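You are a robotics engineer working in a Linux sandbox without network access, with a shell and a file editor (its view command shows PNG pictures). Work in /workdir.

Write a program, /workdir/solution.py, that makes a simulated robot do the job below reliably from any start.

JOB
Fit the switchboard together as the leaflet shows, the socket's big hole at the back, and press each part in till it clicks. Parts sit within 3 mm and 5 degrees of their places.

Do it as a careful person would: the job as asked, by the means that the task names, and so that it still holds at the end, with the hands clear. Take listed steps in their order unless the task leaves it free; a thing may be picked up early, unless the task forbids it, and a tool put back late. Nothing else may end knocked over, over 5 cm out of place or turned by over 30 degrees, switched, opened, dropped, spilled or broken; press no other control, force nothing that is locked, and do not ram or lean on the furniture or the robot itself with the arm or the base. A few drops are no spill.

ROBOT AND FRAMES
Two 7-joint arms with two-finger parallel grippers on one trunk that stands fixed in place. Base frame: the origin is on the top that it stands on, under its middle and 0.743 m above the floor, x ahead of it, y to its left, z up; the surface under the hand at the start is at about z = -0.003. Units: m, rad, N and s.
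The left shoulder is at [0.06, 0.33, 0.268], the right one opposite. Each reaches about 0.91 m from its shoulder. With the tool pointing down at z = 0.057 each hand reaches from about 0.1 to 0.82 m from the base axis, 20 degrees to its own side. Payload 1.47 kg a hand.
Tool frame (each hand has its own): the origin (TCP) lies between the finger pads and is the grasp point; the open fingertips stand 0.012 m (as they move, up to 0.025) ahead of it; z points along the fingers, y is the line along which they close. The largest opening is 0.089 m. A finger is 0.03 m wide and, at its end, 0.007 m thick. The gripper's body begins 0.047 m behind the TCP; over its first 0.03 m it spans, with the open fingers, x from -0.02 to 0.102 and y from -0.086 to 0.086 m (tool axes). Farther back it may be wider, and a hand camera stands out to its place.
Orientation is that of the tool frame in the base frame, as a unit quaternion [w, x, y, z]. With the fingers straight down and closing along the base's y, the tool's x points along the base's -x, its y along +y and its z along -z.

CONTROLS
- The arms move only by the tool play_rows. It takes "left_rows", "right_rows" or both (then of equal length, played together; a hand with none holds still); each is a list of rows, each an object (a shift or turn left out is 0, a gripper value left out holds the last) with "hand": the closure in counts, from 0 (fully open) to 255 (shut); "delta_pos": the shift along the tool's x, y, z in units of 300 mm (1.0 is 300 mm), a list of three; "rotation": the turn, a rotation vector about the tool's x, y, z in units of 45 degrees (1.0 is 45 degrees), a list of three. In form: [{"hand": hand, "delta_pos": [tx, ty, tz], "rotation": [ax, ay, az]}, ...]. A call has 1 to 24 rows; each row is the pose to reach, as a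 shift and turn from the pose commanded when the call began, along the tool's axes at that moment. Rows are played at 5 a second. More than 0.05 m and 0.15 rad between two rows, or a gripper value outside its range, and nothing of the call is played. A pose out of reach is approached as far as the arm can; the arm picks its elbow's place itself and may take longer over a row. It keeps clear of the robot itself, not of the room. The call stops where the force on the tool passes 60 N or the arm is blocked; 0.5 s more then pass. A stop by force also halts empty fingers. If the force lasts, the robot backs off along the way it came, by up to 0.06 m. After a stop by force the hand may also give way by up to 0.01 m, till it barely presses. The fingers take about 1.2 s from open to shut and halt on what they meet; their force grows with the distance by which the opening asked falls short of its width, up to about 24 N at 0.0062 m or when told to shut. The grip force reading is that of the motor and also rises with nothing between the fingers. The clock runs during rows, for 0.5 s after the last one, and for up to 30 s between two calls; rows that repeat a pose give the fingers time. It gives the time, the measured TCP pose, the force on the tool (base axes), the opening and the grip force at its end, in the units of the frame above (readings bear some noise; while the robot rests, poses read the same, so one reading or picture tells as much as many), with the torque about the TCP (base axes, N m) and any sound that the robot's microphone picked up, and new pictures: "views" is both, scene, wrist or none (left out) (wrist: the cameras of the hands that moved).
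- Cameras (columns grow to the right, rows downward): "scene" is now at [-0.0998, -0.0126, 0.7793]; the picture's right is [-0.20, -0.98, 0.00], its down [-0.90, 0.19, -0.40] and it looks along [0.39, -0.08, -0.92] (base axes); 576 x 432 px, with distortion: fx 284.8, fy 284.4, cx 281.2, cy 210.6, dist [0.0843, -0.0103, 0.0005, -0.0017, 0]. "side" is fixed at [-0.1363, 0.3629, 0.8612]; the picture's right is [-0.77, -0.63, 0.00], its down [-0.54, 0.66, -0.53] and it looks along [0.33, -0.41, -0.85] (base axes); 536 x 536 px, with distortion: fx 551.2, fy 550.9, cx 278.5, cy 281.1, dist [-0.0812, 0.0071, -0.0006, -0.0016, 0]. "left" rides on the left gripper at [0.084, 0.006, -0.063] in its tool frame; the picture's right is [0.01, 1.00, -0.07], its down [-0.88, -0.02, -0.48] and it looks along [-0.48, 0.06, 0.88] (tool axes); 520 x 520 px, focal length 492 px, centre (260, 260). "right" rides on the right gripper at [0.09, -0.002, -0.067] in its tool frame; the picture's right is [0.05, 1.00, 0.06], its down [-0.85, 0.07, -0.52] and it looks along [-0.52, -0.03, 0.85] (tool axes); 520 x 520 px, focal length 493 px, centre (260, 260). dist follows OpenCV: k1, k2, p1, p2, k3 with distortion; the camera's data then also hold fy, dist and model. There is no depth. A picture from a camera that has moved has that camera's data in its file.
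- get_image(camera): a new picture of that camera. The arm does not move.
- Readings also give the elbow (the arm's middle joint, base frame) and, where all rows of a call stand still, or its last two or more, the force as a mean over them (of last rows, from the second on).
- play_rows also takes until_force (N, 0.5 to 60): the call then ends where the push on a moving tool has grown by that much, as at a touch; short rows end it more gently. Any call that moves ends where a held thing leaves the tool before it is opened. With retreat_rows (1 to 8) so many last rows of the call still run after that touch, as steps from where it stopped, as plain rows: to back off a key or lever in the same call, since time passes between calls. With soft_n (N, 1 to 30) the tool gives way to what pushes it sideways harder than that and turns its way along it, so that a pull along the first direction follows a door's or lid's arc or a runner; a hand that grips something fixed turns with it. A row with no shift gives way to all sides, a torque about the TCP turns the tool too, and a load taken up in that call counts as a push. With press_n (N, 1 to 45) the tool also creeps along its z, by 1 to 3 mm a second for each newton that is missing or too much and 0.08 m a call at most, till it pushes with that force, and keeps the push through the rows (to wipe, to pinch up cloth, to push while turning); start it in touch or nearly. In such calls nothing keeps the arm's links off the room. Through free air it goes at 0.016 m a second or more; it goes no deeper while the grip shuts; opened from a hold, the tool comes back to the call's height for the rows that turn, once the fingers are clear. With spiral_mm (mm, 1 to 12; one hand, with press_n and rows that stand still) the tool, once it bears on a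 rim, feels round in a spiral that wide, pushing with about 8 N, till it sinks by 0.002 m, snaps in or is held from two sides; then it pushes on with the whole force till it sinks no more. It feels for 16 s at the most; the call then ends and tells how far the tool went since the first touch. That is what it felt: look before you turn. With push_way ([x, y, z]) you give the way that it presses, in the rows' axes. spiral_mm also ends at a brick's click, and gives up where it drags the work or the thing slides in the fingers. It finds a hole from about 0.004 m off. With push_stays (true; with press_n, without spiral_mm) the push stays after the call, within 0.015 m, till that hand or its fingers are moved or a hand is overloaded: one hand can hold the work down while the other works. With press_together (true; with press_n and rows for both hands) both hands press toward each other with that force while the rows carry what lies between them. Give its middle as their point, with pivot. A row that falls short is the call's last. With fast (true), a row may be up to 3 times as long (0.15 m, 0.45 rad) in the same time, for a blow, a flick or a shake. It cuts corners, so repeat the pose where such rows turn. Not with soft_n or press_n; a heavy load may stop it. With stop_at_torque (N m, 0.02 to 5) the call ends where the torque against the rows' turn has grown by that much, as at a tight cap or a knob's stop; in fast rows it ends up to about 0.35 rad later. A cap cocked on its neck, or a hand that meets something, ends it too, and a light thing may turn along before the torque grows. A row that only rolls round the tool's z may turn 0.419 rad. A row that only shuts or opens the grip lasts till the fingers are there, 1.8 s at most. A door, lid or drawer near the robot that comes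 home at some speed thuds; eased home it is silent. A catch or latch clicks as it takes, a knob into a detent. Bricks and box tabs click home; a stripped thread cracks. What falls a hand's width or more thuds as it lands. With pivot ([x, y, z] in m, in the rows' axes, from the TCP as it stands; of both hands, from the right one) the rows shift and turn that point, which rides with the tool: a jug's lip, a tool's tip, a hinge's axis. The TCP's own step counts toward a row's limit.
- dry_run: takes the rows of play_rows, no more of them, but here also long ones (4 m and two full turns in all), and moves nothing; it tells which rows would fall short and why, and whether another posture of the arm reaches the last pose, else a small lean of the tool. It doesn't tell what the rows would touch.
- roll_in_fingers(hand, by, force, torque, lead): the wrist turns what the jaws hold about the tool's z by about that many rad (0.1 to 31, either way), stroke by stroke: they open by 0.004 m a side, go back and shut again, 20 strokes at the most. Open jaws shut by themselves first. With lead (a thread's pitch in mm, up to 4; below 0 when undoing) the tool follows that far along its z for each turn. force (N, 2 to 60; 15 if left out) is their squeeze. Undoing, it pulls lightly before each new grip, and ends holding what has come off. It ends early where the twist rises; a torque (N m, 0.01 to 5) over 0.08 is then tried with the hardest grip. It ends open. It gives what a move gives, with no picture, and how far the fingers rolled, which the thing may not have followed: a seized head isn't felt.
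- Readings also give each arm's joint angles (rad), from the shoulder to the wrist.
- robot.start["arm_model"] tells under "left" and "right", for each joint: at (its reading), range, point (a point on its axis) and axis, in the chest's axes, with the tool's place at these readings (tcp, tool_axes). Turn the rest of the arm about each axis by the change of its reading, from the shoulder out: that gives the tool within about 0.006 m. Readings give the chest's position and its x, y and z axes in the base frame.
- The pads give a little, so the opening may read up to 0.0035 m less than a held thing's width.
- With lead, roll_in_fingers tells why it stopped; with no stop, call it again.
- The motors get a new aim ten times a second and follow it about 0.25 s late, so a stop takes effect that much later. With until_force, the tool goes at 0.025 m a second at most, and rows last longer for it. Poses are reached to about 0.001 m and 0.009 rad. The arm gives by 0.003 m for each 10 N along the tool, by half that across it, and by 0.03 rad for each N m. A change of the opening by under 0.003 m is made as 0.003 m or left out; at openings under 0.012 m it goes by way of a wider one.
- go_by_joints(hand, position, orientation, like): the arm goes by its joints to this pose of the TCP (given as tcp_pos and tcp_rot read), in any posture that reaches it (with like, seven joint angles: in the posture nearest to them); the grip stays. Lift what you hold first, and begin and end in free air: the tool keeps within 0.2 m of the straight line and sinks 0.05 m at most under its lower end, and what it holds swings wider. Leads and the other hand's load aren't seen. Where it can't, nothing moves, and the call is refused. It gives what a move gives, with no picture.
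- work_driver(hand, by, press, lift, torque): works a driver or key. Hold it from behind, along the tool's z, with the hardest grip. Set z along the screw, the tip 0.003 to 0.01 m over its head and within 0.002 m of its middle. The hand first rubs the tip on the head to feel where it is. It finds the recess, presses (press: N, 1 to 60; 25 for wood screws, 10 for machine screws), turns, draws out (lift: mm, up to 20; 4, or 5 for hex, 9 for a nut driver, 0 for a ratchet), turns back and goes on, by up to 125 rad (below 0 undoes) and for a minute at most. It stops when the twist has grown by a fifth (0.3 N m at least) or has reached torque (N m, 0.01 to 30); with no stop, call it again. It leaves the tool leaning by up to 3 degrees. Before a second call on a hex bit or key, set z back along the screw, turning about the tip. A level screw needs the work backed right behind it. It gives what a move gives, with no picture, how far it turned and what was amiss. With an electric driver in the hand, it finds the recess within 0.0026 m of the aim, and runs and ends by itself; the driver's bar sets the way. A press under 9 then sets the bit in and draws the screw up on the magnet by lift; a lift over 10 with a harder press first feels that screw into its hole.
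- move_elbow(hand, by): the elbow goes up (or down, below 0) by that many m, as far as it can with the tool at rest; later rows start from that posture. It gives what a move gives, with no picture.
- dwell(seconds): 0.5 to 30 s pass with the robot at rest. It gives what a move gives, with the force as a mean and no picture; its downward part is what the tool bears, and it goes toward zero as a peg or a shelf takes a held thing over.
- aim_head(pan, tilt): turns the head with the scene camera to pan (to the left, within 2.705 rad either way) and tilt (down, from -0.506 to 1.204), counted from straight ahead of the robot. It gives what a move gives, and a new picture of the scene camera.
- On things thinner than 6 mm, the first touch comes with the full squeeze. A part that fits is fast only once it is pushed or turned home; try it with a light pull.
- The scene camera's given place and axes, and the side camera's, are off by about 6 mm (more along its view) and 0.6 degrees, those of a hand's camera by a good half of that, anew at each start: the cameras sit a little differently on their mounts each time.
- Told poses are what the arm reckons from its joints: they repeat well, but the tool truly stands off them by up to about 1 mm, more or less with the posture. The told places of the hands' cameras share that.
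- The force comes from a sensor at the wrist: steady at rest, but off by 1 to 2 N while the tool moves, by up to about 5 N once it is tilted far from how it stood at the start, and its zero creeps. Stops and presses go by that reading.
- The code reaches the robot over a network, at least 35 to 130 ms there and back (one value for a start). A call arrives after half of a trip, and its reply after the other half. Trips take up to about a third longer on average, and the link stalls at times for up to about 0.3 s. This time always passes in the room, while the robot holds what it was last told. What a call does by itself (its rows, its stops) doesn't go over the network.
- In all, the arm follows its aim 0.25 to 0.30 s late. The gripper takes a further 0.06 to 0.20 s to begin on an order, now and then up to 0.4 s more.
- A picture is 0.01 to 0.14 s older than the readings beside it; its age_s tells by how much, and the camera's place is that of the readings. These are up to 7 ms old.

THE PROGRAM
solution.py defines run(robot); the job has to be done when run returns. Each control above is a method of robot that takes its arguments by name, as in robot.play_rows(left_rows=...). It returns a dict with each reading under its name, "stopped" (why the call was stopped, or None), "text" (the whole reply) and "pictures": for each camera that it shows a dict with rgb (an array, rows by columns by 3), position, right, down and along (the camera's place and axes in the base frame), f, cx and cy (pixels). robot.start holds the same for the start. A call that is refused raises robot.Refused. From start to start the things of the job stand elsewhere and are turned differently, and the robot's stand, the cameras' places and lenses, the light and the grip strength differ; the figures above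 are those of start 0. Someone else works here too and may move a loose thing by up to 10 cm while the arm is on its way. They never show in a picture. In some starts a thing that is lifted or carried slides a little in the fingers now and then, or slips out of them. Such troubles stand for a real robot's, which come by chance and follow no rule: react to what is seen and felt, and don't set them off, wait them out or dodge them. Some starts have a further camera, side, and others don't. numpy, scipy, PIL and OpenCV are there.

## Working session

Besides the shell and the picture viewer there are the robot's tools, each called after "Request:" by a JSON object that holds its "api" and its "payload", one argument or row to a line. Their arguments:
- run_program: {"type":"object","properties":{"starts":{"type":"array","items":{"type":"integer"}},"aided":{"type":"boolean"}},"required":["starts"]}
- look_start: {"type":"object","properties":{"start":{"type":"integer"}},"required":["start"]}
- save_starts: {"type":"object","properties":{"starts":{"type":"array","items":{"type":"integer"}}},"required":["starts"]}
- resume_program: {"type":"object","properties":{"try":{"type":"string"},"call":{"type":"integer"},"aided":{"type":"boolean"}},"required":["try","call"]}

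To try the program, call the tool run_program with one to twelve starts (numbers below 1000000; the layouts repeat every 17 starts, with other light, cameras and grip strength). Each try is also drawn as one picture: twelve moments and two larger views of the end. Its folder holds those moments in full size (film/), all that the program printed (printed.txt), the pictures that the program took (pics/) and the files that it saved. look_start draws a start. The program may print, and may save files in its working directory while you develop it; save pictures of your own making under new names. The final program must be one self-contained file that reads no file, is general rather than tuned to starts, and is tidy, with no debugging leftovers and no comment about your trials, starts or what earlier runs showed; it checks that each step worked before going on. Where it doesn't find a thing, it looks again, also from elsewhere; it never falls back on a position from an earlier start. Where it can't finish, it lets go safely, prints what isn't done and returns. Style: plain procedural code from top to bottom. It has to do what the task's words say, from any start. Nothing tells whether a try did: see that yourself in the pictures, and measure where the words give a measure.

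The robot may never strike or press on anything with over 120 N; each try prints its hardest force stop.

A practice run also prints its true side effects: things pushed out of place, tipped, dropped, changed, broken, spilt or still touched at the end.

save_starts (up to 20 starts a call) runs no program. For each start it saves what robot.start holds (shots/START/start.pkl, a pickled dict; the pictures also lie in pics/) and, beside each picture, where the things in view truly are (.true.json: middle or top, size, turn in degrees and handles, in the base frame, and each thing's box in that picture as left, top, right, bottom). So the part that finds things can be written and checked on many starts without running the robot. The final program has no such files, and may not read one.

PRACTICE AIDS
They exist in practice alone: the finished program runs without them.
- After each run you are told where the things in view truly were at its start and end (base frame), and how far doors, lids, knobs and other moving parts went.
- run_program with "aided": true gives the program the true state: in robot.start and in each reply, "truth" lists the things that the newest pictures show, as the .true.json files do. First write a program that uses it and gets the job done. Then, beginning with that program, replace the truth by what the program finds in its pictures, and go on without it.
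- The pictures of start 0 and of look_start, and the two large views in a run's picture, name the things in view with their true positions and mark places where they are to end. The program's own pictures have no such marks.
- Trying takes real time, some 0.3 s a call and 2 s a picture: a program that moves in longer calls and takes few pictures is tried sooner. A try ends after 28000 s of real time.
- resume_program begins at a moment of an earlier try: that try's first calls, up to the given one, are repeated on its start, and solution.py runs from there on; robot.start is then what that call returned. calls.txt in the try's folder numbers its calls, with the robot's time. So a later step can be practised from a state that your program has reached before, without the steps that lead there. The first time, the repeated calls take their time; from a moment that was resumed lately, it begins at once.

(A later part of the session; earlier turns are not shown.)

```bash
cd /workdir && ls && wc -l src/*.py && cat build.sh && cat src/j_survey.py
```

```text
__pycache__
an.sh
build.sh
carve.pkl
dbg.py
det0.pkl
det1.pkl
dev.py
e1.py
e2.py
e3.py
e4.py
e5.py
e6.py
ed.py
exp1.py
exp2.py
exp3.py
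exp4.py
exp5.py
exp6.py
exp7.py
exp8.py
exp9.py
exp_common.py
exp_truth.py
he0.pkl
lg.sh
m0.pkl
m1.pkl
o0.txt
o1.txt
pics
runs
sheet.py
shots
show.py
solution.py
src
src_bak1
src_bak2
st.sh
start0
t1.py
t10.py
t11.py
t12.py
t13.py
t14.py
t15.py
t16.py
t17.py
t18.py
t19.py
t2.py
t20.py
t21.py
t22.py
t23.py
t24.py
t25.py
t26.py
t27.py
t28.py
t29.py
t3.py
t30.py
t31.py
t32.py
t33.py
t4.py
t5.py
t6.py
t7.py
t8.py
t9.py
truth.py
v
   72 src/a_head.py
   61 src/b_kin.py
  107 src/c_shapes.py
  172 src/d_body.py
  212 src/e_motion.py
  110 src/f_views.py
  177 src/g_fit.py
  172 src/h_find.py
   75 src/i_room.py
  316 src/j_survey.py
  121 src/k_plan.py
  315 src/l_work.py
 1910 total
#!/bin/bash
# build.sh [extra files]: joins the sections into solution.py
cd /workdir; cat src/*.py "$@" > solution.py
# ---------------------------------------------------------------- looking about

COMPASS = np.arange(12) * np.pi / 6
LOOK_LEANS = (0.5, 0.15, 0.85, -0.2)

# How far a part may be off: along and about three axes, and in size.
ON_TABLE = [0.004, 0.004, 0.0003, 0, 0, 0.05, 0]
IN_HAND = [0.003, 0.0004, 0.003, 0.01, 0.1, 0.01, 0]
KNOB_IN_HAND = [0.0001, 0.0004, 0.003, 0.01, 0.02, 0, 0]
IN_SEAT = [0.001, 0.001, 0.006, 0.03, 0.08, 0.01, 0]
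ASKEW = [0.003, 0.003, 0.003, 0.13, 0.13, 0.13, 0]


def take_view(hand):
    call("dwell", seconds=0.5)
    return view_of(hand, call("get_image", camera=hand)["pictures"][hand])


def overview():
    """The head's pictures of the whole table, with the arms out of the way."""
    for hand in HANDS:
        park(hand)
    return [view_of("scene", call("aim_head", pan=pan, tilt=1.1)["pictures"]["scene"]) for pan in (-1.2, 1.2, 0)]


def in_plain_sight(target, eye):
    """Whether the line of sight passes clear of the robot's stand and the leaflet."""
    line = np.c_[np.linspace(target, eye, 30), np.linspace(0.02, 0, 30)][None, 2:]
    fixed = np.vstack([MAST_BALLS] + [arm_balls(hand, PARKED)[0][0] for hand in HANDS])
    return (min(ball_gaps(line, fixed), box_gaps(line, STAND_BOXES[:1])) > 0
            and not (world["leaflet"] and covered([world["leaflet"]], line[0, :1, :3], eye)[0]))


def look(target, distance, leans=LOOK_LEANS, hands=HANDS, yaws=COMPASS):
    """A hand camera's picture of a point, from that far if there is room; None if it can't be had."""
    for farther, lean in itertools.product((0, 0.07, 0.16, 0.25), leans):
        options = []
        for hand, yaw in itertools.product(hands, yaws):
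            camera = tool_down((0, 0, 0), yaw, lean) @ world["mount"][hand]
            eye = target - (distance + farther) * camera[:3, 2]
            if in_plain_sight(target, eye):
                options.append((hand, [tool_down(eye - camera[:3, 3], yaw, lean)]))
        chosen = approach(options, FULL_GAP)
        if chosen:
            return take_view(chosen[0])
    return None


def missing():
    return [part for part in world["parts"] if part["pose"] is None]


def forget(part):
    if part["pose"] is not None:
        part.update(last=foot_of(part), top=part["pose"][:3, 2], pose=None)


def track(view, parts, doubt, axes=np.eye(3), others=(), enough=0.55):
    """Follow parts in a new picture; tells whether they are about where they were thought to be."""
    seen, match, others = parts, 0, others_than(parts) + list(others)
    for _ in range(4):
        again, better = fit([view], seen, doubt, others, axes, 4)
        if better < match + 0.01:
            break
        seen, match = again, better
    if match > enough:
        for part, copy in zip(parts, seen):
            part["pose"] = copy["pose"]
    return match > enough


def follow_board(view, held=()):
    """Follow the board with all that it bears; tells whether it has stayed about where it was."""
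    before = world["board"]["pose"]
    return track(view, assembly(), ON_TABLE, np.eye(3), held, 0.5) and apart(before, world["board"]["pose"])[0] < 0.007


def lose_moved(view, parts):
    """Forget the places of the parts that the picture ought to show and doesn't, and tell which they are."""
    gone = [part for part in parts if sight(view, corners_of(part))[1].all() and not track(view, [part], ON_TABLE)]
    for part in gone:
        forget(part)
    return gone


def end_for_end(knob):
    return knob["pose"] @ frame(2 * part_box(knob)[1] * Z, np.pi * Y)


def note_pose(part, pose):
    """Note where a part is seen. A knob's outline doesn't show which end is its top, so that is taken to be as before."""
    part["pose"] = pose
    if part["kind"] == "knob" and pose[:3, 2] @ part.get("top", Z) < 0:
        part["pose"] = end_for_end(part)


def adopt(wanted, sightings):
    """Share out the best sightings among the wanted parts, no two in one place."""
    for part in wanted:
        part["pose"] = None
    for _, seen in sorted(sightings, key=lambda one: -one[0]):
        takers = [part for part in wanted if part["pose"] is None and part["kind"] == seen["kind"]]
        if takers and box_gaps(np.r_[part_box(seen)[0][:3, 3], 0.006][None, None], part_boxes()) > 0:
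            note_pose(takers[0], seen["pose"])


def promise_of(ground, hints):
    """How likely a missing part is to lie at each point of the table."""
    places = [(0.01, 0.3 * X)] + [(0.03, foot_of(part)) for part in others_than([])]
    for part in missing():
        places += hints.get(part["kind"], []) + ([(1, part["last"])] if "last" in part else [])
    spans = np.linalg.norm(ground[:, :, None] - [place for _, place in places], axis=3)
    promise = ((np.exp(-spans / 0.04) + 0.1 * np.exp(-spans / 0.15)) * [weight for weight, _ in places]).max(2)
    if world["board"]["pose"] is not None:
        promise *= np.exp(-(np.linalg.norm(ground - foot_of(world["board"]), axis=2) / 0.35) ** 2)
    for normal, offset in world["walls"]:
        promise[ground[..., :2] @ normal > offset] = 0
    return promise


def search(hints, distance, looks):
    """Look the table over, the likeliest places first, till no part is missing."""
    ground, wanted, sightings = ground_points(0.02), missing(), []
    unseen = np.ones(ground.shape[:2])
    for _ in range(looks):
        if not missing():
            break
        worth = unseen * ndimage.gaussian_filter(unseen * promise_of(ground, hints), 4)
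        cell = np.unravel_index(worth.argmax(), worth.shape)
        view = look(ground[cell], distance, LOOK_LEANS if unseen[cell] == 1 else world["random"].permutation(LOOK_LEANS))
        unseen[np.linalg.norm(ground - ground[cell], axis=2) < 0.05] *= 0.3
        if view:
            unseen[ndimage.binary_erosion(sight(view, ground)[1], iterations=2)] *= 0.05
            world["views"].append(view)
            wanted += lose_moved(view, others_than(wanted + assembly()))
            for kind in dict.fromkeys(part["kind"] for part in wanted):
                sightings += detect(view, kind)
                sizes = [seen["scale"] for _, seen in sightings if seen["kind"] == "board"]
                if sizes:
                    world["scale"], world["size doubt"] = sizes[0], 0.01
            adopt(wanted, sightings)
    return not missing()


def hints_in(views):
    """For each missing kind, the places where the head's pictures show something like it, each with a weight."""
    return {kind: [(score ** 4, foot_of({"kind": kind, "pose": pose}))
                   for tilt in RESTS[kind][:2] for score, pose in guesses(views, kind, tilt, 3)]
            for kind in dict.fromkeys(part["kind"] for part in missing())}


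def find_missing():
    """Look for the parts whose places are in doubt, first where they were last and then everywhere."""
    before = len(world["views"])
    if not (search({}, 0.3, 4 + len(missing())) or all([find_askew(part) for part in missing()])):
        search(hints_in(overview()), 0.4, 10)
    map_room(world["views"][before:])


def best_fit(view, parts, moves):
    """The best fit of the board with what it bears, begun from each of these moves in its own frame."""
    pose = parts[0]["pose"]
    starts = ([dict(part, pose=pose @ move @ inverse(pose) @ part["pose"]) for part in parts] for move in moves)
    return max((fit([view], start, np.multiply(ON_TABLE, 2), tries=1) for start in starts), key=lambda one: one[1])


def find_board():
    """Make sure of the board's place, also if it has been moved, and give the picture that shows it, or None."""
    bay_by_bay = [frame(k * PITCH * MM * X) for k in range(-2, 3)] * 3
    for view in filter(None, (look(foot_of(world["board"]), distance) for distance in (0.3, 0.4, 0.55))):
        seen, match = best_fit(view, assembly(), bay_by_bay)
        if match < 0.65:
            jumps = [frame([x, y, 0], yaw * Z) for x, y, yaw in world["random"].normal(0, [0.05, 0.05, 0.3], (400, 3))]
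            seen, match = best_fit(view, best_fit(view, assembly(), bay_by_bay + jumps)[0], bay_by_bay)
        if match > 0.5:
            for part, copy in zip(assembly(), seen):
                part["pose"] = copy["pose"]
            follow_board(view)
            return view
    return None


def is_over_seat(part):
    return (np.abs(carry(inverse(seat_of(part)), part["pose"][:3, 3])) < [0.004, 0.004, 0.018]).all()


def look_in_seat(view, part):
    """Note the part as standing in its seat if the picture shows it there, and else as missing."""
    starts = [dict(part, pose=seat_of(part) @ frame(height * MM * Z, yaw * Z))
              for height in (1, 7, 13) for yaw in (0, np.pi)]
    fits = (fit([view], [start], np.multiply(IN_SEAT, 1.5), assembly(), world["board"]["pose"][:3, :3]) for start in starts)
    inside = [(seen, match) for (seen,), match in fits if is_over_seat(seen)]
    seen, match = max(inside, key=lambda one: one[1], default=(starts[0], 0))
    forget(part)
    stuff, pixels = SHAPES[part["kind"]]["solids"][0]["stuff"], cap_pixels(view, seen)
    if match > 0.62 and len(pixels) and lookup(likeness(view, stuff), pixels).mean() > 0.35:
        part["pose"] = seen["pose"]


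def odd_edges(view):
    """The pixels that show an edge which no known thing accounts for."""
    parts, eye = others_than([]), camera_pose(view)[:3, 3]
    image = (np.sqrt(view["shades"]) * 170).clip(0, 255).astype(np.uint8)
    odd = (cv2.Canny(image, 14, 30, L2gradient=True) > 0) & ndimage.binary_erosion(view["robot"] > 8, iterations=5)
    pixels, across = np.argwhere(odd)[:, ::-1], unit(np.dstack(np.gradient(image.mean(2))[::-1])[odd])
    points = np.vstack([outline_of(part) for part in parts])
    tangents = np.vstack([SHAPES[part["kind"]]["tangents"] @ part["pose"][:3, :3].T for part in parts])
    known, ahead = project(view, np.array([points, points + MM * tangents])[:, ~covered(parts, points, eye)])[0]
    on_part = ((cdist(pixels, known) < 4.5) & (np.abs(across @ unit(ahead - known).T) < 0.2)).any(1)
    rays = far_points(view, pixels) - eye
    shares = (world["table"] - eye[2]) / np.minimum(rays[:, 2:], -0.1) * np.linspace(0.5, 1, 20)
    odd[odd] = ~on_part & (room_gaps(np.insert(eye + shares[..., None] * rays[:, None], 3, 0.005, axis=2)) > 0)
    return odd & (share_of(odd, 7) > 0.09)


def scattered(count, shift, turn):
    """Poses strewn about the identity."""
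    poses, random = np.tile(np.eye(4), (count, 1, 1)), world["random"]
    poses[:, :3, :3] = Rotation.from_rotvec(random.normal(0, turn, (count, 3))).as_matrix()
    poses[:, :3, 3] = random.normal(0, shift, (count, 3))
    return poses


def askew_guesses(views, kind, place):
    """Poses near a place, with any tilt, in which a part's edges pass close to the pictures' odd edges."""
    random, shape = world["random"], SHAPES[kind]
    middle, half = part_box({"kind": kind, "pose": np.eye(4)})
    some = random.choice(np.flatnonzero(~shape["faint"]), 100)
    points = np.insert(carry(inverse(middle), shape["points"][some] * world["scale"]), 3, 0, axis=1)
    misses = [ndimage.distance_transform_edt(~odd_edges(view)) for view in views]

    def merit(poses, width):
        total = 0
        for view, miss in zip(views, misses):
            eye = np.einsum("nij,ni->nj", poses[:, :3, :3], camera_pose(view)[:3, 3] - poses[:, :3, 3])
            facing = np.maximum(eye @ shape["first"][some].T, eye @ shape["second"][some].T) > 0
            off = lookup(miss, project(view, placed(poses, points)[..., :3])[0])
            total += (facing / (1 + (off / width) ** 2)).sum(1) / facing.sum(1)
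        return total

    poses = scattered(20000, [0.07, 0.07, 0.015], 2)
    poses[:, :3, 3] += [place[0], place[1], world["table"] + 0.025]
    for width, count in ((16, 3000), (9, 1500), (5, 600), (3, 200), (2, 40)):
        merits = merit(poses, width)
        best = np.argsort(-merits)[:count]
        poses, merits = poses[best], merits[best]
        for _ in range(30):
            trials = poses @ scattered(count, 0.4 * MM * width, 0.4 * MM * width / np.sqrt(half @ half - half ** 2))
            tried = merit(trials, width)
            poses[tried > merits], merits = trials[tried > merits], np.maximum(tried, merits)
    return list(poses)


def fit_askew(views, kind, place):
    """The match and the pose of the best fit of a part that may lie anyhow near a place."""
    others, middle = others_than([]), part_box({"kind": kind, "pose": np.eye(4)})[0]
    quarter_turns = [frame(turn=turn) for turn in Rotation.create_group("O").as_rotvec()]

    def fit_at(centre):
        (seen,), match = fit(views, [{"kind": kind, "pose": centre @ inverse(middle)}], ASKEW, others, centre[:3, :3], 1)
        outline = outline_of(seen)
        buried = covered(others, outline, outline + MM * Z) | (outline[:, 2] < world["table"] - 0.003)
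        return match - buried.mean(), seen["pose"] @ middle

    found, hints = [], []
    for _ in range(5):
        found = sorted(found + [fit_at(centre) for centre in hints + askew_guesses(views, kind, place)],
                       key=lambda one: -one[0])[:10]
        hints = [centre for _, centre in found] + [found[0][1] @ turn for turn in quarter_turns]
        if found[0][0] > 0.85:
            break
    return found[0][0], found[0][1] @ inverse(middle)


def find_askew(part):
    """Look from all round for a part that may have come to rest on or against something; tells whether it is found."""
    for place in [part["last"]] + [foot_of(other) for other in others_than([]) if other["kind"] in ("board", "cover")]:
        looks = [look(place, 0.3, (0, -0.25, 0.2), HANDS, yaws) for yaws in np.split(COMPASS, 4)] + [look(place, 0.3)]
        views = list(filter(None, looks))
        match, pose = fit_askew(views, part["kind"], place) if views else (0, None)
        if match > 0.68:
            note_pose(part, pose)
            return True
    return False


def true_up():
    """Calibrate on close pictures of the parts, from several sides with each hand."""
    views = list(world["views"])
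    for hand in sorted(HANDS, key=lambda hand: -np.abs(posture_now(hand) - PARKED).max()):
        for yaws, leans in zip(np.split(COMPASS, 3), [(0, 0.25, 0.6), (0.9, 0.6, 0.1), (0, 0.25, 0.6)]):
            looks = (look(part_box(part)[0][:3, 3], 0.22, leans, [hand], yaws) for part in world["parts"])
            views += itertools.islice(filter(None, looks), 1)
    calibrate(views)


def survey():
    """Find the parts and what stands round them; tells whether all were found."""
    world["board"] = {"kind": "board", "pose": None}
    world["parts"] = [world["board"]] + [{"kind": kind, "pose": None, "seat": seat} for kind, seat in STEPS]
    for hand in HANDS:
        withdraw(hand, shifted(tool_pose(hand), max(0.38 - tool_pose(hand)[2, 3], 0) * Z))
    scenes = overview()
    world["walls"] = find_walls(scenes)
    if not search(hints_in(scenes), 0.45, 20):
        return False
    calibrate(world["views"])
    leaflet = find_leaflet(scenes + world["views"])
    if leaflet:
        world["views"] += filter(None, [look((foot_of(leaflet) + foot_of(world["board"])) / 2, 0.55)])
        world["leaflet"] = find_leaflet(scenes + world["views"])
    map_room(scenes + world["views"])
    true_up()
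    return True
```

```bash
cd /workdir && cp -r src src_bak3 && cat src/l_work.py
```

```text
# ---------------------------------------------------------------- handling the parts

LOOKING_GAP = 0.06
WORKING_LEANS = (0, 0.35, -0.35, 0.65, -0.52, 0.9)

# In mm above its seat: where a part meets what it fits into, where it has surely entered, and where it stands safely.
DEPTHS = {"cover": (12, 6.5, 4), "knob": (8.5, 4, 4)} | dict.fromkeys(CAPS, (CAP_FOOT, 16, 9.5))


def in_seat(part):
    return part["pose"] is not None and apart(part["pose"], seat_of(part))[0] < 0.03


def doubt_all():
    for part in others_than(assembly()):
        if not in_seat(part):
            forget(part)


def take_hold(hand, part, grip):
    world["held"][hand] = {"part": part, "grip": grip, "in_hand": inverse(tool_pose(hand)) @ part["pose"]}


def let_go(hand):
    held, world["held"][hand] = world["held"][hand], None
    set_gap(hand, held["grip"]["opening"])
    withdraw(hand, working_poses(tool_pose(hand), in_seat(held["part"]))[0])


def check_hold(hand, view):
    """Measure how the part sits in the fingers; tells whether it is still there."""
    held, tool = world["held"][hand], tool_pose(hand)
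    part = held["part"]
    doubt, axes = (KNOB_IN_HAND, part["pose"][:3, :3]) if part["kind"] == "knob" else (IN_HAND, tool[:3, :3])
    if holds(hand) and (track(view, [part], doubt, axes) or track(view, [part], np.multiply(IN_HAND, 3), axes)):
        held["in_hand"] = inverse(tool) @ part["pose"]
    return holds(hand)


def is_right_way_round(view, part):
    """Whether a close picture bears out which way round the part was thought to be."""
    if part["kind"] == "knob" and shows_wrong_end(view, part):
        part["pose"] = end_for_end(part)
        return False
    turned = dict(part, pose=part["pose"] @ frame(turn=np.pi * Z))
    return len(alike(part["kind"], part["pose"])) > 1 or fit([view], [part], ON_TABLE)[1] > fit([view], [turned], ON_TABLE)[1]


def pick_up(part, move):
    """Take a part from where it rests; tells whether the hand has it."""
    grip, hand = move["grip"], move["grip"]["hand"]
    part["pose"] = move["from"]
    if not work_at(hand, move["posture"], grip["opening"]):
        return False
    view, axes = take_view(hand), world["board"]["pose"][:3, :3]
    if not (track(view, [part], IN_SEAT if in_seat(part) else ON_TABLE, axes) and is_right_way_round(view, part)):
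        forget(part)
        return False
    hover, tool = working_poses(part["pose"] @ grip["tool"], in_seat(part))
    slide(hand, between(hover, tool, 0.15))
    if lower(hand, tool) > 0.004:
        doubt_all()
    else:
        set_gap(hand, grip["width"] - 0.012)
        take_hold(hand, part, grip)
    return withdraw(hand, hover) and holds(hand)


def carry_over(hand, targets, seated):
    """Bring the held part over one of the poses and tell which; None if that fails."""
    held = world["held"][hand]
    options = [(hand, working_poses(target @ inverse(held["in_hand"]), seated)) for target in targets]
    chosen = approach(options, held["grip"]["opening"], assembly() * seated)
    return chosen[1][1] @ held["in_hand"] if chosen and holds(hand) else None


def set_down(hand, *targets):
    """Put the held part on the table in one of the poses; tells whether it was let go there."""
    held, target = world["held"][hand], carry_over(hand, targets, False)
    if target is None or not check_hold(hand, take_view(hand)):
        return False
    hover, tool = working_poses(shifted(target, -MM * Z) @ inverse(held["in_hand"]), False)
    slide(hand, between(hover, tool, 0.15))
    if lower(hand, tool, 4) > 0.007:
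        withdraw(hand, hover)
        doubt_all()
        return False
    held["part"]["pose"] = target
    let_go(hand)
    return True


def has_slipped(held):
    """Whether the fingertips have strayed from where they were to hold the part."""
    corners = held["grip"]["corners"]
    return np.linalg.norm(carry(inverse(held["grip"]["tool"] @ held["in_hand"]), corners) - corners, axis=1).max() > 0.004


def feel_in(hand, tool, kind):
    """Lower the held part toward its seat, feeling for the way in; tells how far above it the part ends."""
    _, entered, safe = np.multiply(DEPTHS[kind], MM * world["scale"])
    height = lower(hand, tool, step=0.002)
    if safe < height < entered:
        lower(hand, tool, 20, MM)
    elif height > entered and kind not in CAPS:
        slide(hand, world["aim"][hand], still=1, press_n=9, spiral_mm=3, push_way=(-tool[2, :3]).tolist())
    return tool_pose(hand)[2, 3] - tool[2, 3]


def insert(hand, target):
    """Set the held part into its seat; tells whether it was let go there."""
    held, on_board = world["held"][hand], inverse(world["board"]["pose"]) @ target
    part = held["part"]
    rim, entered, _ = np.multiply(DEPTHS[part["kind"]], MM * world["scale"])
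    if carry_over(hand, [target], True) is None:
        return False
    for aside in (0 * X, 0 * X, X, -X):
        view = take_view(hand)
        if not check_hold(hand, view) or has_slipped(held) or not follow_board(view, [part]):
            return False
        tool = world["board"]["pose"] @ frame(1.5 * MM * aside) @ on_board @ inverse(held["in_hand"])
        slide(hand, shifted(tool, (rim + 0.016) * Z), 0.01, still=1)
        if feel_in(hand, tool, part["kind"]) < entered:
            let_go(hand)
            return True
        withdraw(hand, shifted(tool, (rim + 0.02) * Z))
    return False


def put_down_here(hand):
    if holds(hand):
        lower(hand, shifted(tool_pose(hand), (world["table"] - tool_pose(hand)[2, 3]) * Z))
    if world["held"][hand]:
        let_go(hand)


def empty(hand):
    """Put what the hand holds on a free spot of the table."""
    held = world["held"][hand]
    if holds(hand):
        part = held["part"]
        for spot, _ in free_spots(part, seat_of(part)):
            poses = [pose for yaw, tilt in itertools.product(COMPASS, RESTS[part["kind"]])
                     for pose in alike(part["kind"], resting(part["kind"], spot, yaw, tilt))]
            if holds(hand):
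                set_down(hand, *(pose for pose in poses if lean_cost(part, pose, held["grip"], False) < np.inf))
    put_down_here(hand)


def height_in_seat(view, part):
    """How far the picture shows a part to stand above its seat; None if it isn't there."""
    if follow_board(view) and track(view, [part], IN_SEAT, world["board"]["pose"][:3, :3]) and is_over_seat(part):
        return part["pose"][2, 3] - seat_of(part)[2, 3]
    forget(part)
    return None


def on_fingertips(spot, yaw, lean, gap):
    """The tool pose in which the fingertips rest on a spot; leaning, they do so by their lower corners."""
    return tool_down(spot, yaw, lean) @ frame(np.sign(lean) * FINGER_HALF_WIDTH * X - tip_reach(gap) * Z)


def drag(part):
    """Draw a part that can't be gripped where it lies toward open ground, with the fingertips on its top."""
    top, gap = np.r_[foot_of(part)[:2], corners_of(part)[:, 2].max()], pressing_gap(part)
    obstacles = part_boxes([part]) + STAND_BOXES[1:]

    def room_along(way):
        path = np.c_[foot_of(part) + np.outer([0.5, 1], way), np.zeros(2)][:, None]
        from_robot = ball_gaps(path, np.vstack([MAST_BALLS, COLUMN_BALLS])) - 0.03
        return np.min([box_gaps(path, obstacles), room_gaps(path + [0, 0, 0.02, 0]), from_robot], axis=0).sum()

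    ways = sorted((0.05 * frame(turn=yaw * Z)[:3, 0] for yaw in COMPASS), key=room_along, reverse=True)
    touches = [on_fingertips(top, yaw, lean, gap) for yaw in COMPASS for lean in WORKING_LEANS]
    for way in [] if in_seat(part) else ways[:4]:
        options = [(hand, working_poses(touch, False) + [shifted(touch, way)]) for hand in HANDS for touch in touches]
        chosen = approach(options, gap, [part])
        if chosen:
            hand, (hover, touch, _) = chosen
            slide(hand, between(hover, touch, 0.6), still=1)
            lower(hand, shifted(touch, -0.008 * Z), 2, MM)
            slide(hand, shifted(tool_pose(hand), way), 0.005, press_n=3, push_way=(-touch[2, :3]).tolist())
            return withdraw(hand, shifted(hover, way))
    world["barred"].clear()
    return False


def rough_grips(part):
    """Ways to pinch a part however it lies, the deepest and narrowest first: an opening, and tool poses to choose from."""
    pinches, outline = [], outline_of(part)
    for yaw in np.arange(36) * np.pi / 36:
        middle = frame(outline.mean(0), yaw * Z)
        along, across, _ = carry(inverse(middle), outline).T
        low, high = np.percentile(across[np.abs(along) < 0.02], [0, 100])
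        pinches.append((high - low, yaw, *carry(middle, (low + high) / 2 * Y)))
    for sink, (width, yaw, x, y, z) in itertools.product((0.009, 0.002, -0.005), sorted(pinches)):
        if width < FULL_GAP - 0.02:
            tips = [tool_down([x, y, max(z - sink, world["table"] + 0.003 + FINGER_HALF_WIDTH * abs(lean))], yaw + side, lean)
                    for side in (0, np.pi) for lean in WORKING_LEANS[:4]]
            yield width + 0.016, [pose @ frame(-tip_reach(width) * Z) for pose in tips]


def fish_out(part):
    """Grab a part anyhow and put it down on open ground; tells whether there was a way to try that."""
    raised = foot_of(part)[2] > world["table"] + 0.005
    tries = ((approach([(hand, working_poses(tool, raised)) for hand in HANDS for tool in tools], gap, [part]), gap)
             for gap, tools in rough_grips(part))
    chosen, gap = next((one for one in tries if one[0]), (None, None))
    if not chosen:
        return False
    hand, (hover, tool) = chosen
    lower(hand, tool)
    set_gap(hand, 0)
    take_hold(hand, part, {"width": max(gap_now(hand), 0.012), "opening": gap})
    withdraw(hand, hover)
    for spot, _ in free_spots(part, seat_of(part)):
        targets = [frame([*spot, world["table"]], yaw * Z) @ shifted(part["pose"], -foot_of(part)) for yaw in COMPASS]
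        if not holds(hand) or carry_over(hand, targets, False) is not None:
            break
    put_down_here(hand)
    forget(part)
    return True


def pressing_gap(part):
    return {"knob": 0, "cover": 0.046 * world["scale"]}.get(part["kind"], 0.016)


def pressing_poses(part, lean):
    """The tool poses in which the fingertips rest on the seated part."""
    kind = part["kind"]
    top = CAP_TOP * MM if kind == "dimmer" else SHAPES[kind]["corners"][:, 2].max()
    spot = [0.006 * (PINCHES[kind] is NARROW_PINCHES and not lean), 0, top * world["scale"]]
    yaws = COMPASS if kind in ("knob", "socket") else (0, np.pi)
    return [seat_of(part) @ on_fingertips(spot, yaw, lean, pressing_gap(part)) for yaw in yaws]


def push_in(hand, tool, clicks):
    """Push the fingertips down to a pose, harder and harder till there is a click."""
    lower(hand, tool, 10, 0.002)
    for force in (25, 38, 50):
        if world["clicks"] == clicks:
            lower(hand, shifted(tool, -0.0004 * force * Z), force, MM)
    withdraw(hand, shifted(tool, HOVER * Z))


def press_home(part, clicks):
    """Press a part that stands in its seat; tells whether it has clicked and is seen to be home."""
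    tries = (approach([(hand, working_poses(pose)) for hand in HANDS for pose in pressing_poses(part, lean)],
                      LOOKING_GAP, assembly() + [part]) for lean in WORKING_LEANS)
    hand, poses = next(filter(None, tries), (None, None))
    if not hand:
        return False
    on_board = inverse(world["board"]["pose"]) @ poses[1]
    highest = (DEPTHS[part["kind"]][1] + 1) * MM * world["scale"]
    for attempt in range(4):
        height = height_in_seat(take_view(hand), part)
        if height is None or height > highest:
            return False
        if height < 0.002 and (world["clicks"] > clicks or attempt == 3):
            part.update(fitted=True, pose=seat_of(part))
            return True
        tool, highest = world["board"]["pose"] @ on_board, max(height - 0.002, 0.005)
        set_gap(hand, pressing_gap(part))
        slide(hand, shifted(tool, (height + 0.012) * Z), 0.01, still=1)
        push_in(hand, tool, clicks if height < 0.002 else world["clicks"])
        set_gap(hand, LOOKING_GAP)
        if world["clicks"] > clicks:
            part["pose"] = seat_of(part)
    return False


def advance(part, clicks):
    """Take the next step toward having a part fitted; tells whether it went as planned."""
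    move = next_move(part, seat_of(part))
    if not move:
        return fish_out(part) or drag(part)
    if not pick_up(part, move):
        return False
    if not move["seats"]:
        return set_down(move["grip"]["hand"], move["to"])
    return insert(move["grip"]["hand"], move["to"]) and press_home(part, clicks)


def fit_part(part):
    """Bring a part into its seat, by way of the table where the grip has to change, and press it home."""
    clicks = world["clicks"]
    for _ in range(14):
        if not in_seat(part):
            forget(part)
        find_missing()
        if part["pose"] is None:
            return False
        if not advance(part, clicks):
            for hand in HANDS:
                empty(hand)
            view = find_board()
            if not view:
                return False
            look_in_seat(view, part)
            if in_seat(part) and any(apart(pose, seat_of(part))[1] < 0.3 for pose in alike(part["kind"], part["pose"])):
                press_home(part, clicks)
        if part.get("fitted"):
            return True
    return False


def run(robot):
    begin(robot)
    if survey():
        all(fit_part(part) for part in world["parts"][1:])
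    for hand in HANDS:
        park(hand)
    undone = [part["kind"] for part in world["parts"][1:] if not part.get("fitted")]
    print("Not fitted: " + ", ".join(undone) if undone else "The switchboard is fitted together.")
```

```bash
cd /workdir && cat src/a_head.py src/e_motion.py src/i_room.py
```

```text
"""Fit the switchboard together: socket, two switches, pilot light, dimmer, cover plate, knob."""
import functools
import itertools

import cv2
import numpy as np
from scipy import ndimage
from scipy.sparse import csr_matrix
from scipy.sparse.csgraph import dijkstra
from scipy.spatial.distance import cdist
from scipy.spatial.transform import Rotation

HANDS = ("left", "right")
OTHER = {"left": "right", "right": "left"}
X, Y, Z = np.eye(3)
MM = 0.001


# ---------------------------------------------------------------- frames

def unit(v):
    return v / np.maximum(np.linalg.norm(v, axis=-1, keepdims=True), 1e-12)


def frame(position=(0, 0, 0), turn=(0, 0, 0)):
    """The 4 x 4 pose with this position and rotation vector."""
    pose = np.eye(4)
    pose[:3, :3] = cv2.Rodrigues(np.array(turn, float))[0]
    pose[:3, 3] = position
    return pose


def inverse(pose):
    out = np.eye(4)
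    out[:3, :3] = pose[:3, :3].T
    out[:3, 3] = -pose[:3, :3].T @ pose[:3, 3]
    return out


def carry(pose, points):
    """Points given in a pose's own frame, in the frame that the pose is given in."""
    return np.asarray(points) @ pose[:3, :3].T + pose[:3, 3]


def shifted(pose, shift):
    return frame(shift) @ pose


def turn_of(pose):
    return Rotation.from_matrix(pose[:3, :3]).as_rotvec()


def heading(v):
    return np.arctan2(v[1], v[0])


def apart(a, b):
    """The distance and the angle between two poses."""
    step = inverse(a) @ b
    return np.linalg.norm(step[:3, 3]), np.linalg.norm(turn_of(step))


def between(a, b, share):
    step = inverse(a) @ b
    return a @ frame(share * step[:3, 3], share * turn_of(step))


def tool_down(position, yaw, lean=0.0):
    """Fingers down, the camera's side toward yaw; a positive lean raises the camera's side."""
    return frame(position, yaw * Z) @ frame(turn=np.pi * X) @ frame(turn=lean * Y)


# ---------------------------------------------------------------- moving

def holds(hand):
    held = world["held"][hand]
    return bool(held) and abs(gap_now(hand) - held["grip"]["width"]) < 0.006


def call(control, **arguments):
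    """Use one of the robot's controls, and keep up with its readings, the clicks and what the hands carry."""
    reply = getattr(world["robot"], control)(**arguments)
    carrying = [hand for hand in HANDS if holds(hand)]
    world["now"].update(reply)
    world["clicks"] += any(sound in str(reply.get("heard")) for sound in ("snap", "click"))
    for hand in carrying:
        world["held"][hand]["part"]["pose"] = tool_pose(hand) @ world["held"][hand]["in_hand"]
    return reply


def tightness(clearance):
    return np.where(clearance < 0, np.inf, (1 - clearance / 0.025).clip(0, None) ** 2)


def strain(postures):
    """Least for an elbow that stands high, with all joints well inside their ranges."""
    spare = np.minimum(postures - JOINT_LOW, JOINT_HIGH - postures)
    upper = link_frames(postures)[2]
    return (3 * upper[:, 2, 1] ** 2 + (postures ** 2) @ [0.02, 0.15, 0.15, 0, 0.12, 0, 0.01]
            + ((1 - spare / 0.3).clip(0, None) ** 2).sum(1))


def is_barred(hand, pose):
    """Whether the robot has declined to go to a pose like this one."""
    return any(one == hand and np.less(apart(pose, other), (0.012, 0.15)).all() for one, other in world["barred"])


def reach(hand, poses, gap, touching=()):
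    """The cost of passing through these nearby poses, and the best posture for the first; inf if there is none."""
    cost = tightness(hand_clearance(hand, np.array(poses), gap, touching).min())
    if cost == np.inf or any(is_barred(hand, pose) for pose in poses):
        return np.inf, None
    first = postures_for(hand, poses[0])
    order = np.argsort(strain(first))
    first = first[np.r_[order[:20:2], order[20:120:10]]]
    costs, postures = np.full(len(first), cost), first
    for pose in poses:
        options = postures_for(hand, pose)
        if not len(options):
            return np.inf, None
        steps = np.abs(postures[:, None] - options).max(2)
        postures = options[steps.argmin(1)]
        costs += np.where(steps.min(1) < 0.6, 0, np.inf)
        costs += (strain(postures) + tightness(arm_clearance(hand, postures, gap, PARKED))) / len(poses)
    return costs.min(), first[costs.argmin()]


def travel_clearance(hand, postures):
    poses, gap, held = tool_poses(hand, postures), gap_now(hand), world["held"][hand]
    lowest = hand_balls(hand, gap)[1]
    if held:
        points = carry(held["in_hand"], SHAPES[held["part"]["kind"]]["points"][::8] * world["scale"])
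        lowest = np.vstack([lowest, np.c_[points, np.full(len(points), 2 * MM)]])
    lowest = placed(poses, lowest)
    return np.min([hand_clearance(hand, poses, gap), arm_clearance(hand, postures, gap, posture_now(OTHER[hand])),
                   lowest[..., 2].min(1) - world["table"] - 0.035, room_gaps(lowest), ball_gaps(lowest, MAST_BALLS),
                   box_gaps(lowest, part_boxes() + STAND_BOXES)], axis=0)


def leg_is_clear(hand, start, end):
    """Whether the straight way in joint space is free; near its ends it may be as tight as they are."""
    length = np.abs(end - start).max()
    along = np.linspace(0, 1, int(length / 0.04) + 2)
    clearance = travel_clearance(hand, start + along[:, None] * (end - start))
    needed = np.minimum(clearance[0] + 0.02 * length * along, clearance[-1] + 0.02 * length * (1 - along))
    return (clearance >= np.minimum(needed - 0.003, 0.012)).all()


def waypoints(hand, ends, scatter):
    """Free postures that a way between two postures might pass through."""
    stops = []
    for end in ends:
        for rise in (0.06, 0.13, 0.2, 0.3):
            options = postures_for(hand, shifted(tool_poses(hand, end)[0], rise * Z))
            stops += sorted(options, key=lambda option: np.abs(option - end).sum())[:1]
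    for share in (0, 0.5, 1):
        middle = ends[0] + share * (ends[1] - ends[0])
        bearing = heading(link_frames(middle)[4][0, :3, 3] - SHOULDER)
        for lean, bend in ((-0.2, 2.55), (-0.35, 2.45), (-0.45, 2.1), (-0.4, 1.7)):
            stops.append([bearing, lean, 0, bend, 0, np.pi - lean - bend, middle[6]])
    stops = np.array(stops)
    extra = stops[world["random"].integers(len(stops), size=scatter)] + world["random"].normal(0, 0.3, (scatter, 7))
    stops = np.vstack([stops, extra]).clip(JOINT_LOW + 0.1, JOINT_HIGH - 0.1)
    return stops[travel_clearance(hand, stops) > 0.008]


def find_way(hand, goal, scatter):
    """The shortest chain of free legs from the present posture to the goal, or None."""
    ends = np.array([posture_now(hand), goal])
    nodes = np.vstack([ends, waypoints(hand, ends, scatter)])
    places = tool_poses(hand, nodes)[:, :3, 3]
    lengths = (0.2 + np.abs(nodes[:, None] - nodes).max(2) + 4 * np.linalg.norm(places[:, None] - places, axis=2))
    checked = set()
    for _ in range(150):
        before = dijkstra(lengths, indices=1, return_predecessors=True)[1]
        if before[0] < 0:
            return None
        chain = [0]
        while chain[-1] != 1:
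            chain.append(before[chain[-1]])
        for a, b in zip(chain, chain[1:]):
            if (a, b) not in checked and not leg_is_clear(hand, nodes[a], nodes[b]):
                lengths[a, b] = lengths[b, a] = 0
                break
            checked.add((a, b))
        else:
            return nodes[chain]
    return None


def go_leg(hand, start, end):
    """Go straight in joint space, in halves where the tool would swing wide or the move is refused."""
    poses = tool_poses(hand, np.linspace(start, end, 15))
    path, middle = poses[:, :3, 3], (start + end) / 2
    strays = np.linalg.norm(path - np.linspace(path[0], path[-1], 15), axis=1).max() > 0.15
    if not strays and path[:, 2].min() > path[[0, -1], 2].min() - 0.03:
        try:
            reply = call("go_by_joints", hand=hand, position=path[-1].tolist(), like=end.tolist(),
                         orientation=np.roll(Rotation.from_matrix(poses[-1, :3, :3]).as_quat(), 1).tolist())
            world["aim"][hand] = poses[-1]
            return not reply["stopped"] and np.abs(posture_now(hand) - end).max() < 0.35
        except world["robot"].Refused:
            if np.abs(end - start).max() < 0.4:
                return False
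    return go_leg(hand, start, middle) and go_leg(hand, middle, end)


def travel(hand, goal):
    """Bring the arm into a posture by a free way; tells whether the tool got there."""
    for scatter in (0, 25, 60):
        way = find_way(hand, goal, scatter)
        if way is not None:
            all(go_leg(hand, a, b) for a, b in zip(way, way[1:]))
            distance, angle = apart(tool_pose(hand), tool_poses(hand, goal)[0])
            if distance < 0.005 and angle < 0.03:
                return True
    return False


def park(hand):
    """Stand the arm upright over its foot, out of the other one's way."""
    return np.abs(posture_now(hand) - PARKED).max() < 0.5 or travel(hand, PARKED)


def slide(hand, pose, step=0.02, still=0, **options):
    """Move the tool along a straight line."""
    distance, angle = apart(world["aim"][hand], tool_pose(hand))
    start = world["aim"][hand] if distance < 0.002 and angle < 0.02 else tool_pose(hand)
    distance, angle = apart(start, pose)
    count = min(int(max(distance / step, angle / 0.1)) + 1, 24 - still)
    change = inverse(start) @ pose
    rows = [{"delta_pos": (share * change[:3, 3] / 0.3).tolist(),
             "rotation": (share * turn_of(change) / (np.pi / 4)).tolist()}
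            for share in np.minimum(np.arange(1, count + still + 1) / count, 1)]
    reply = call("play_rows", **{hand + "_rows": rows}, **options)
    world["aim"][hand] = tool_pose(hand) if reply["stopped"] else pose
    if "out of reach" in reply["text"] and apart(tool_pose(hand), pose)[0] > 0.004:
        world["barred"].append((hand, pose))
    return reply


def set_gap(hand, gap):
    closure = int(np.clip(round(255 * (1 - gap / FULL_GAP)), 0, 255))
    return call("play_rows", **{hand + "_rows": [{"hand": closure}] * 2})


def work_at(hand, posture, gap):
    """Bring the arm into a posture with the other one out of its way, and an empty hand to this opening."""
    change = 0 if world["held"][hand] else gap - gap_now(hand)
    if change < -0.002:
        set_gap(hand, gap)
    arrived = park(OTHER[hand]) and travel(hand, posture)
    if not arrived:
        world["barred"].append((hand, tool_poses(hand, posture)[0]))
    elif change > 0.002:
        set_gap(hand, gap)
    return arrived


def approach(options, gap, touching=()):
    """Go to the first pose of the easiest option (hand, poses) and tell which that is; None if none can be reached."""
    rated = []
    for hand, poses in options:
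        cost, posture = reach(hand, poses, gap, touching)
        if cost < np.inf:
            swing = np.abs(posture - posture_now(hand)).max() + np.abs(PARKED - posture_now(OTHER[hand])).max()
            rated.append((cost + 0.2 * swing, posture, (hand, poses)))
    for _, posture, option in sorted(rated, key=lambda one: one[0])[:3]:
        if work_at(option[0], posture, gap):
            return option
    return None


def withdraw(hand, pose):
    """Move the tool away from the work, going on after a stop."""
    return any(not slide(hand, pose, 0.012)["stopped"] for _ in range(3))


def lower(hand, pose, force=5, step=0.003):
    """Go slowly to a pose, or till that force is met; tells how far above the pose the tool ends."""
    slide(hand, pose, step, until_force=force)
    return tool_pose(hand)[2, 3] - pose[2, 3]


# ---------------------------------------------------------------- mapping what stands about

def find_walls(views):
    """Lines along which a dark crease parts the table from a plain surface, as (normal, offset)."""
    ground = ground_points(ROOM_CELL).reshape(-1, 3)
    votes, looks = np.zeros((2, len(ground)))
    for view in views:
        light = cv2.GaussianBlur(view["tint"][..., 0], (0, 0), 1.2)
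        crease = cv2.morphologyEx(light, cv2.MORPH_BLACKHAT, np.ones((15, 15)))
        vote = ramp(crease, 0.07, 0.15) * (share_of(view["bare"], 15) > 0.25) - 0.7 * (view["bare"] & (crease < 0.05))
        pixels, seen = sight(view, ground)
        votes += seen * lookup(np.where(share_of(light < -0.65, 21) > 0.25, -0.12, vote), pixels)
        looks += seen
    ground, votes, walls = ground[:, :2], votes / np.maximum(looks, 1), []
    normals = [np.array([np.cos(angle), np.sin(angle)]) for angle in np.radians(np.arange(360))]
    while len(walls) < 4:
        lines = np.array([np.bincount((ground @ normal / 0.02).clip(0, 60).astype(int), votes, 61)[8:60]
                          for normal in normals])
        if lines.max() < 27:
            break
        direction, distance = np.unravel_index(lines.argmax(), lines.shape)
        walls.append((normals[direction], 0.02 * (distance + 8)))
        votes[ground @ walls[-1][0] > walls[-1][1] - 0.03] = 0
    return walls


def find_leaflet(views):
    """The wedge near the board that covers the most printed paper and the least bare table in the pictures."""
    random, rays = world["random"], []
    for view in views:
        light, eye = view["tint"][..., 0], camera_pose(view)[:3, 3]
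        printed = (share_of(np.abs(cv2.Laplacian(light, -1)) > 0.08, 41) > 0.03) & (share_of(light > -0.1, 41) > 0.4)
        worth = np.where(view["bare"], -2, np.where(printed & (view["tint"][..., 1] > 0.1), 1, -0.1)) * (view["robot"] > 8)
        pixels = random.random((1500, 2)) * light.shape[::-1]
        rays.append(np.c_[far_points(view, pixels), np.tile(eye, (1500, 1)), lookup(worth, pixels)])
    rays = random.permutation(np.vstack(rays))

    def wedge(x, y, yaw, scale):
        return {"kind": "leaflet", "pose": frame([x, y, world["table"]], yaw * Z), "scale": scale}

    def merit(guess, count):
        some = rays[:count]
        return (some[:, 6] * covered([wedge(*guess)], some[:, :3], some[:, 3:6])).mean() - 0.1 * (guess[3] - 1) ** 2

    offsets = random.uniform(-0.5, 0.5, (3000, 2))
    starts = [np.r_[foot_of(world["board"])[:2] + offset, heading(offset) + random.normal(-np.pi / 2, 0.6), 1]
              for offset in offsets]
    best = max(starts, key=lambda guess: merit(guess, 1500))
    for width in np.geomspace(1, 0.04, 30):
        trials = [best] + list(best + width * random.normal(0, [0.04, 0.04, 0.2, 0.06], (24, 4)))
        best = max(trials, key=lambda guess: merit(guess, int(2000 / width)))
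    return wedge(*best) if merit(best, None) > 0.005 else None


def map_room(views):
    """Note down to what height the pictures show each place to be free, the parts and the leaflet aside,
    and how far each point of the room is from what may stand there."""
    ground, levels, heights = ground_points(ROOM_CELL), np.arange(ROOM_CELLS[2]) * ROOM_CELL, world["heights"]
    from_feet = box_gaps(np.insert(ground.reshape(-1, 1, 3), 3, 0, axis=2), STAND_BOXES[1:]).reshape(heights.shape)
    heights[(from_feet < 0.03) | (np.hypot(ground[..., 0] / 1.3, ground[..., 1]) < 0.09)] = 0
    for view in views:
        image = view["bare"].astype(np.uint8)
        for part in others_than([]) + [world["leaflet"]] * bool(world["leaflet"]):
            if project(view, corners_of(part))[1].min() > 0.02:
                paint_hull(image, view, corners_of(part), 1, 5)
        image = cv2.morphologyEx(image, cv2.MORPH_CLOSE, np.ones((7, 7))) & (view["robot"] > 8)
        image = ndimage.binary_erosion(image, iterations=2 if view["camera"] in HANDS else 3)
        for level in levels:
            taken = heights > level
            pixels, seen = sight(view, ground[taken] + level * Z)
            heights[taken] = np.where(seen & lookup(image, pixels), level, heights[taken])
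    free = levels >= ndimage.grey_opening(heights, (2, 2))[..., None]
    world["room"] = (ndimage.distance_transform_edt(free) - 0.8) * ROOM_CELL
```

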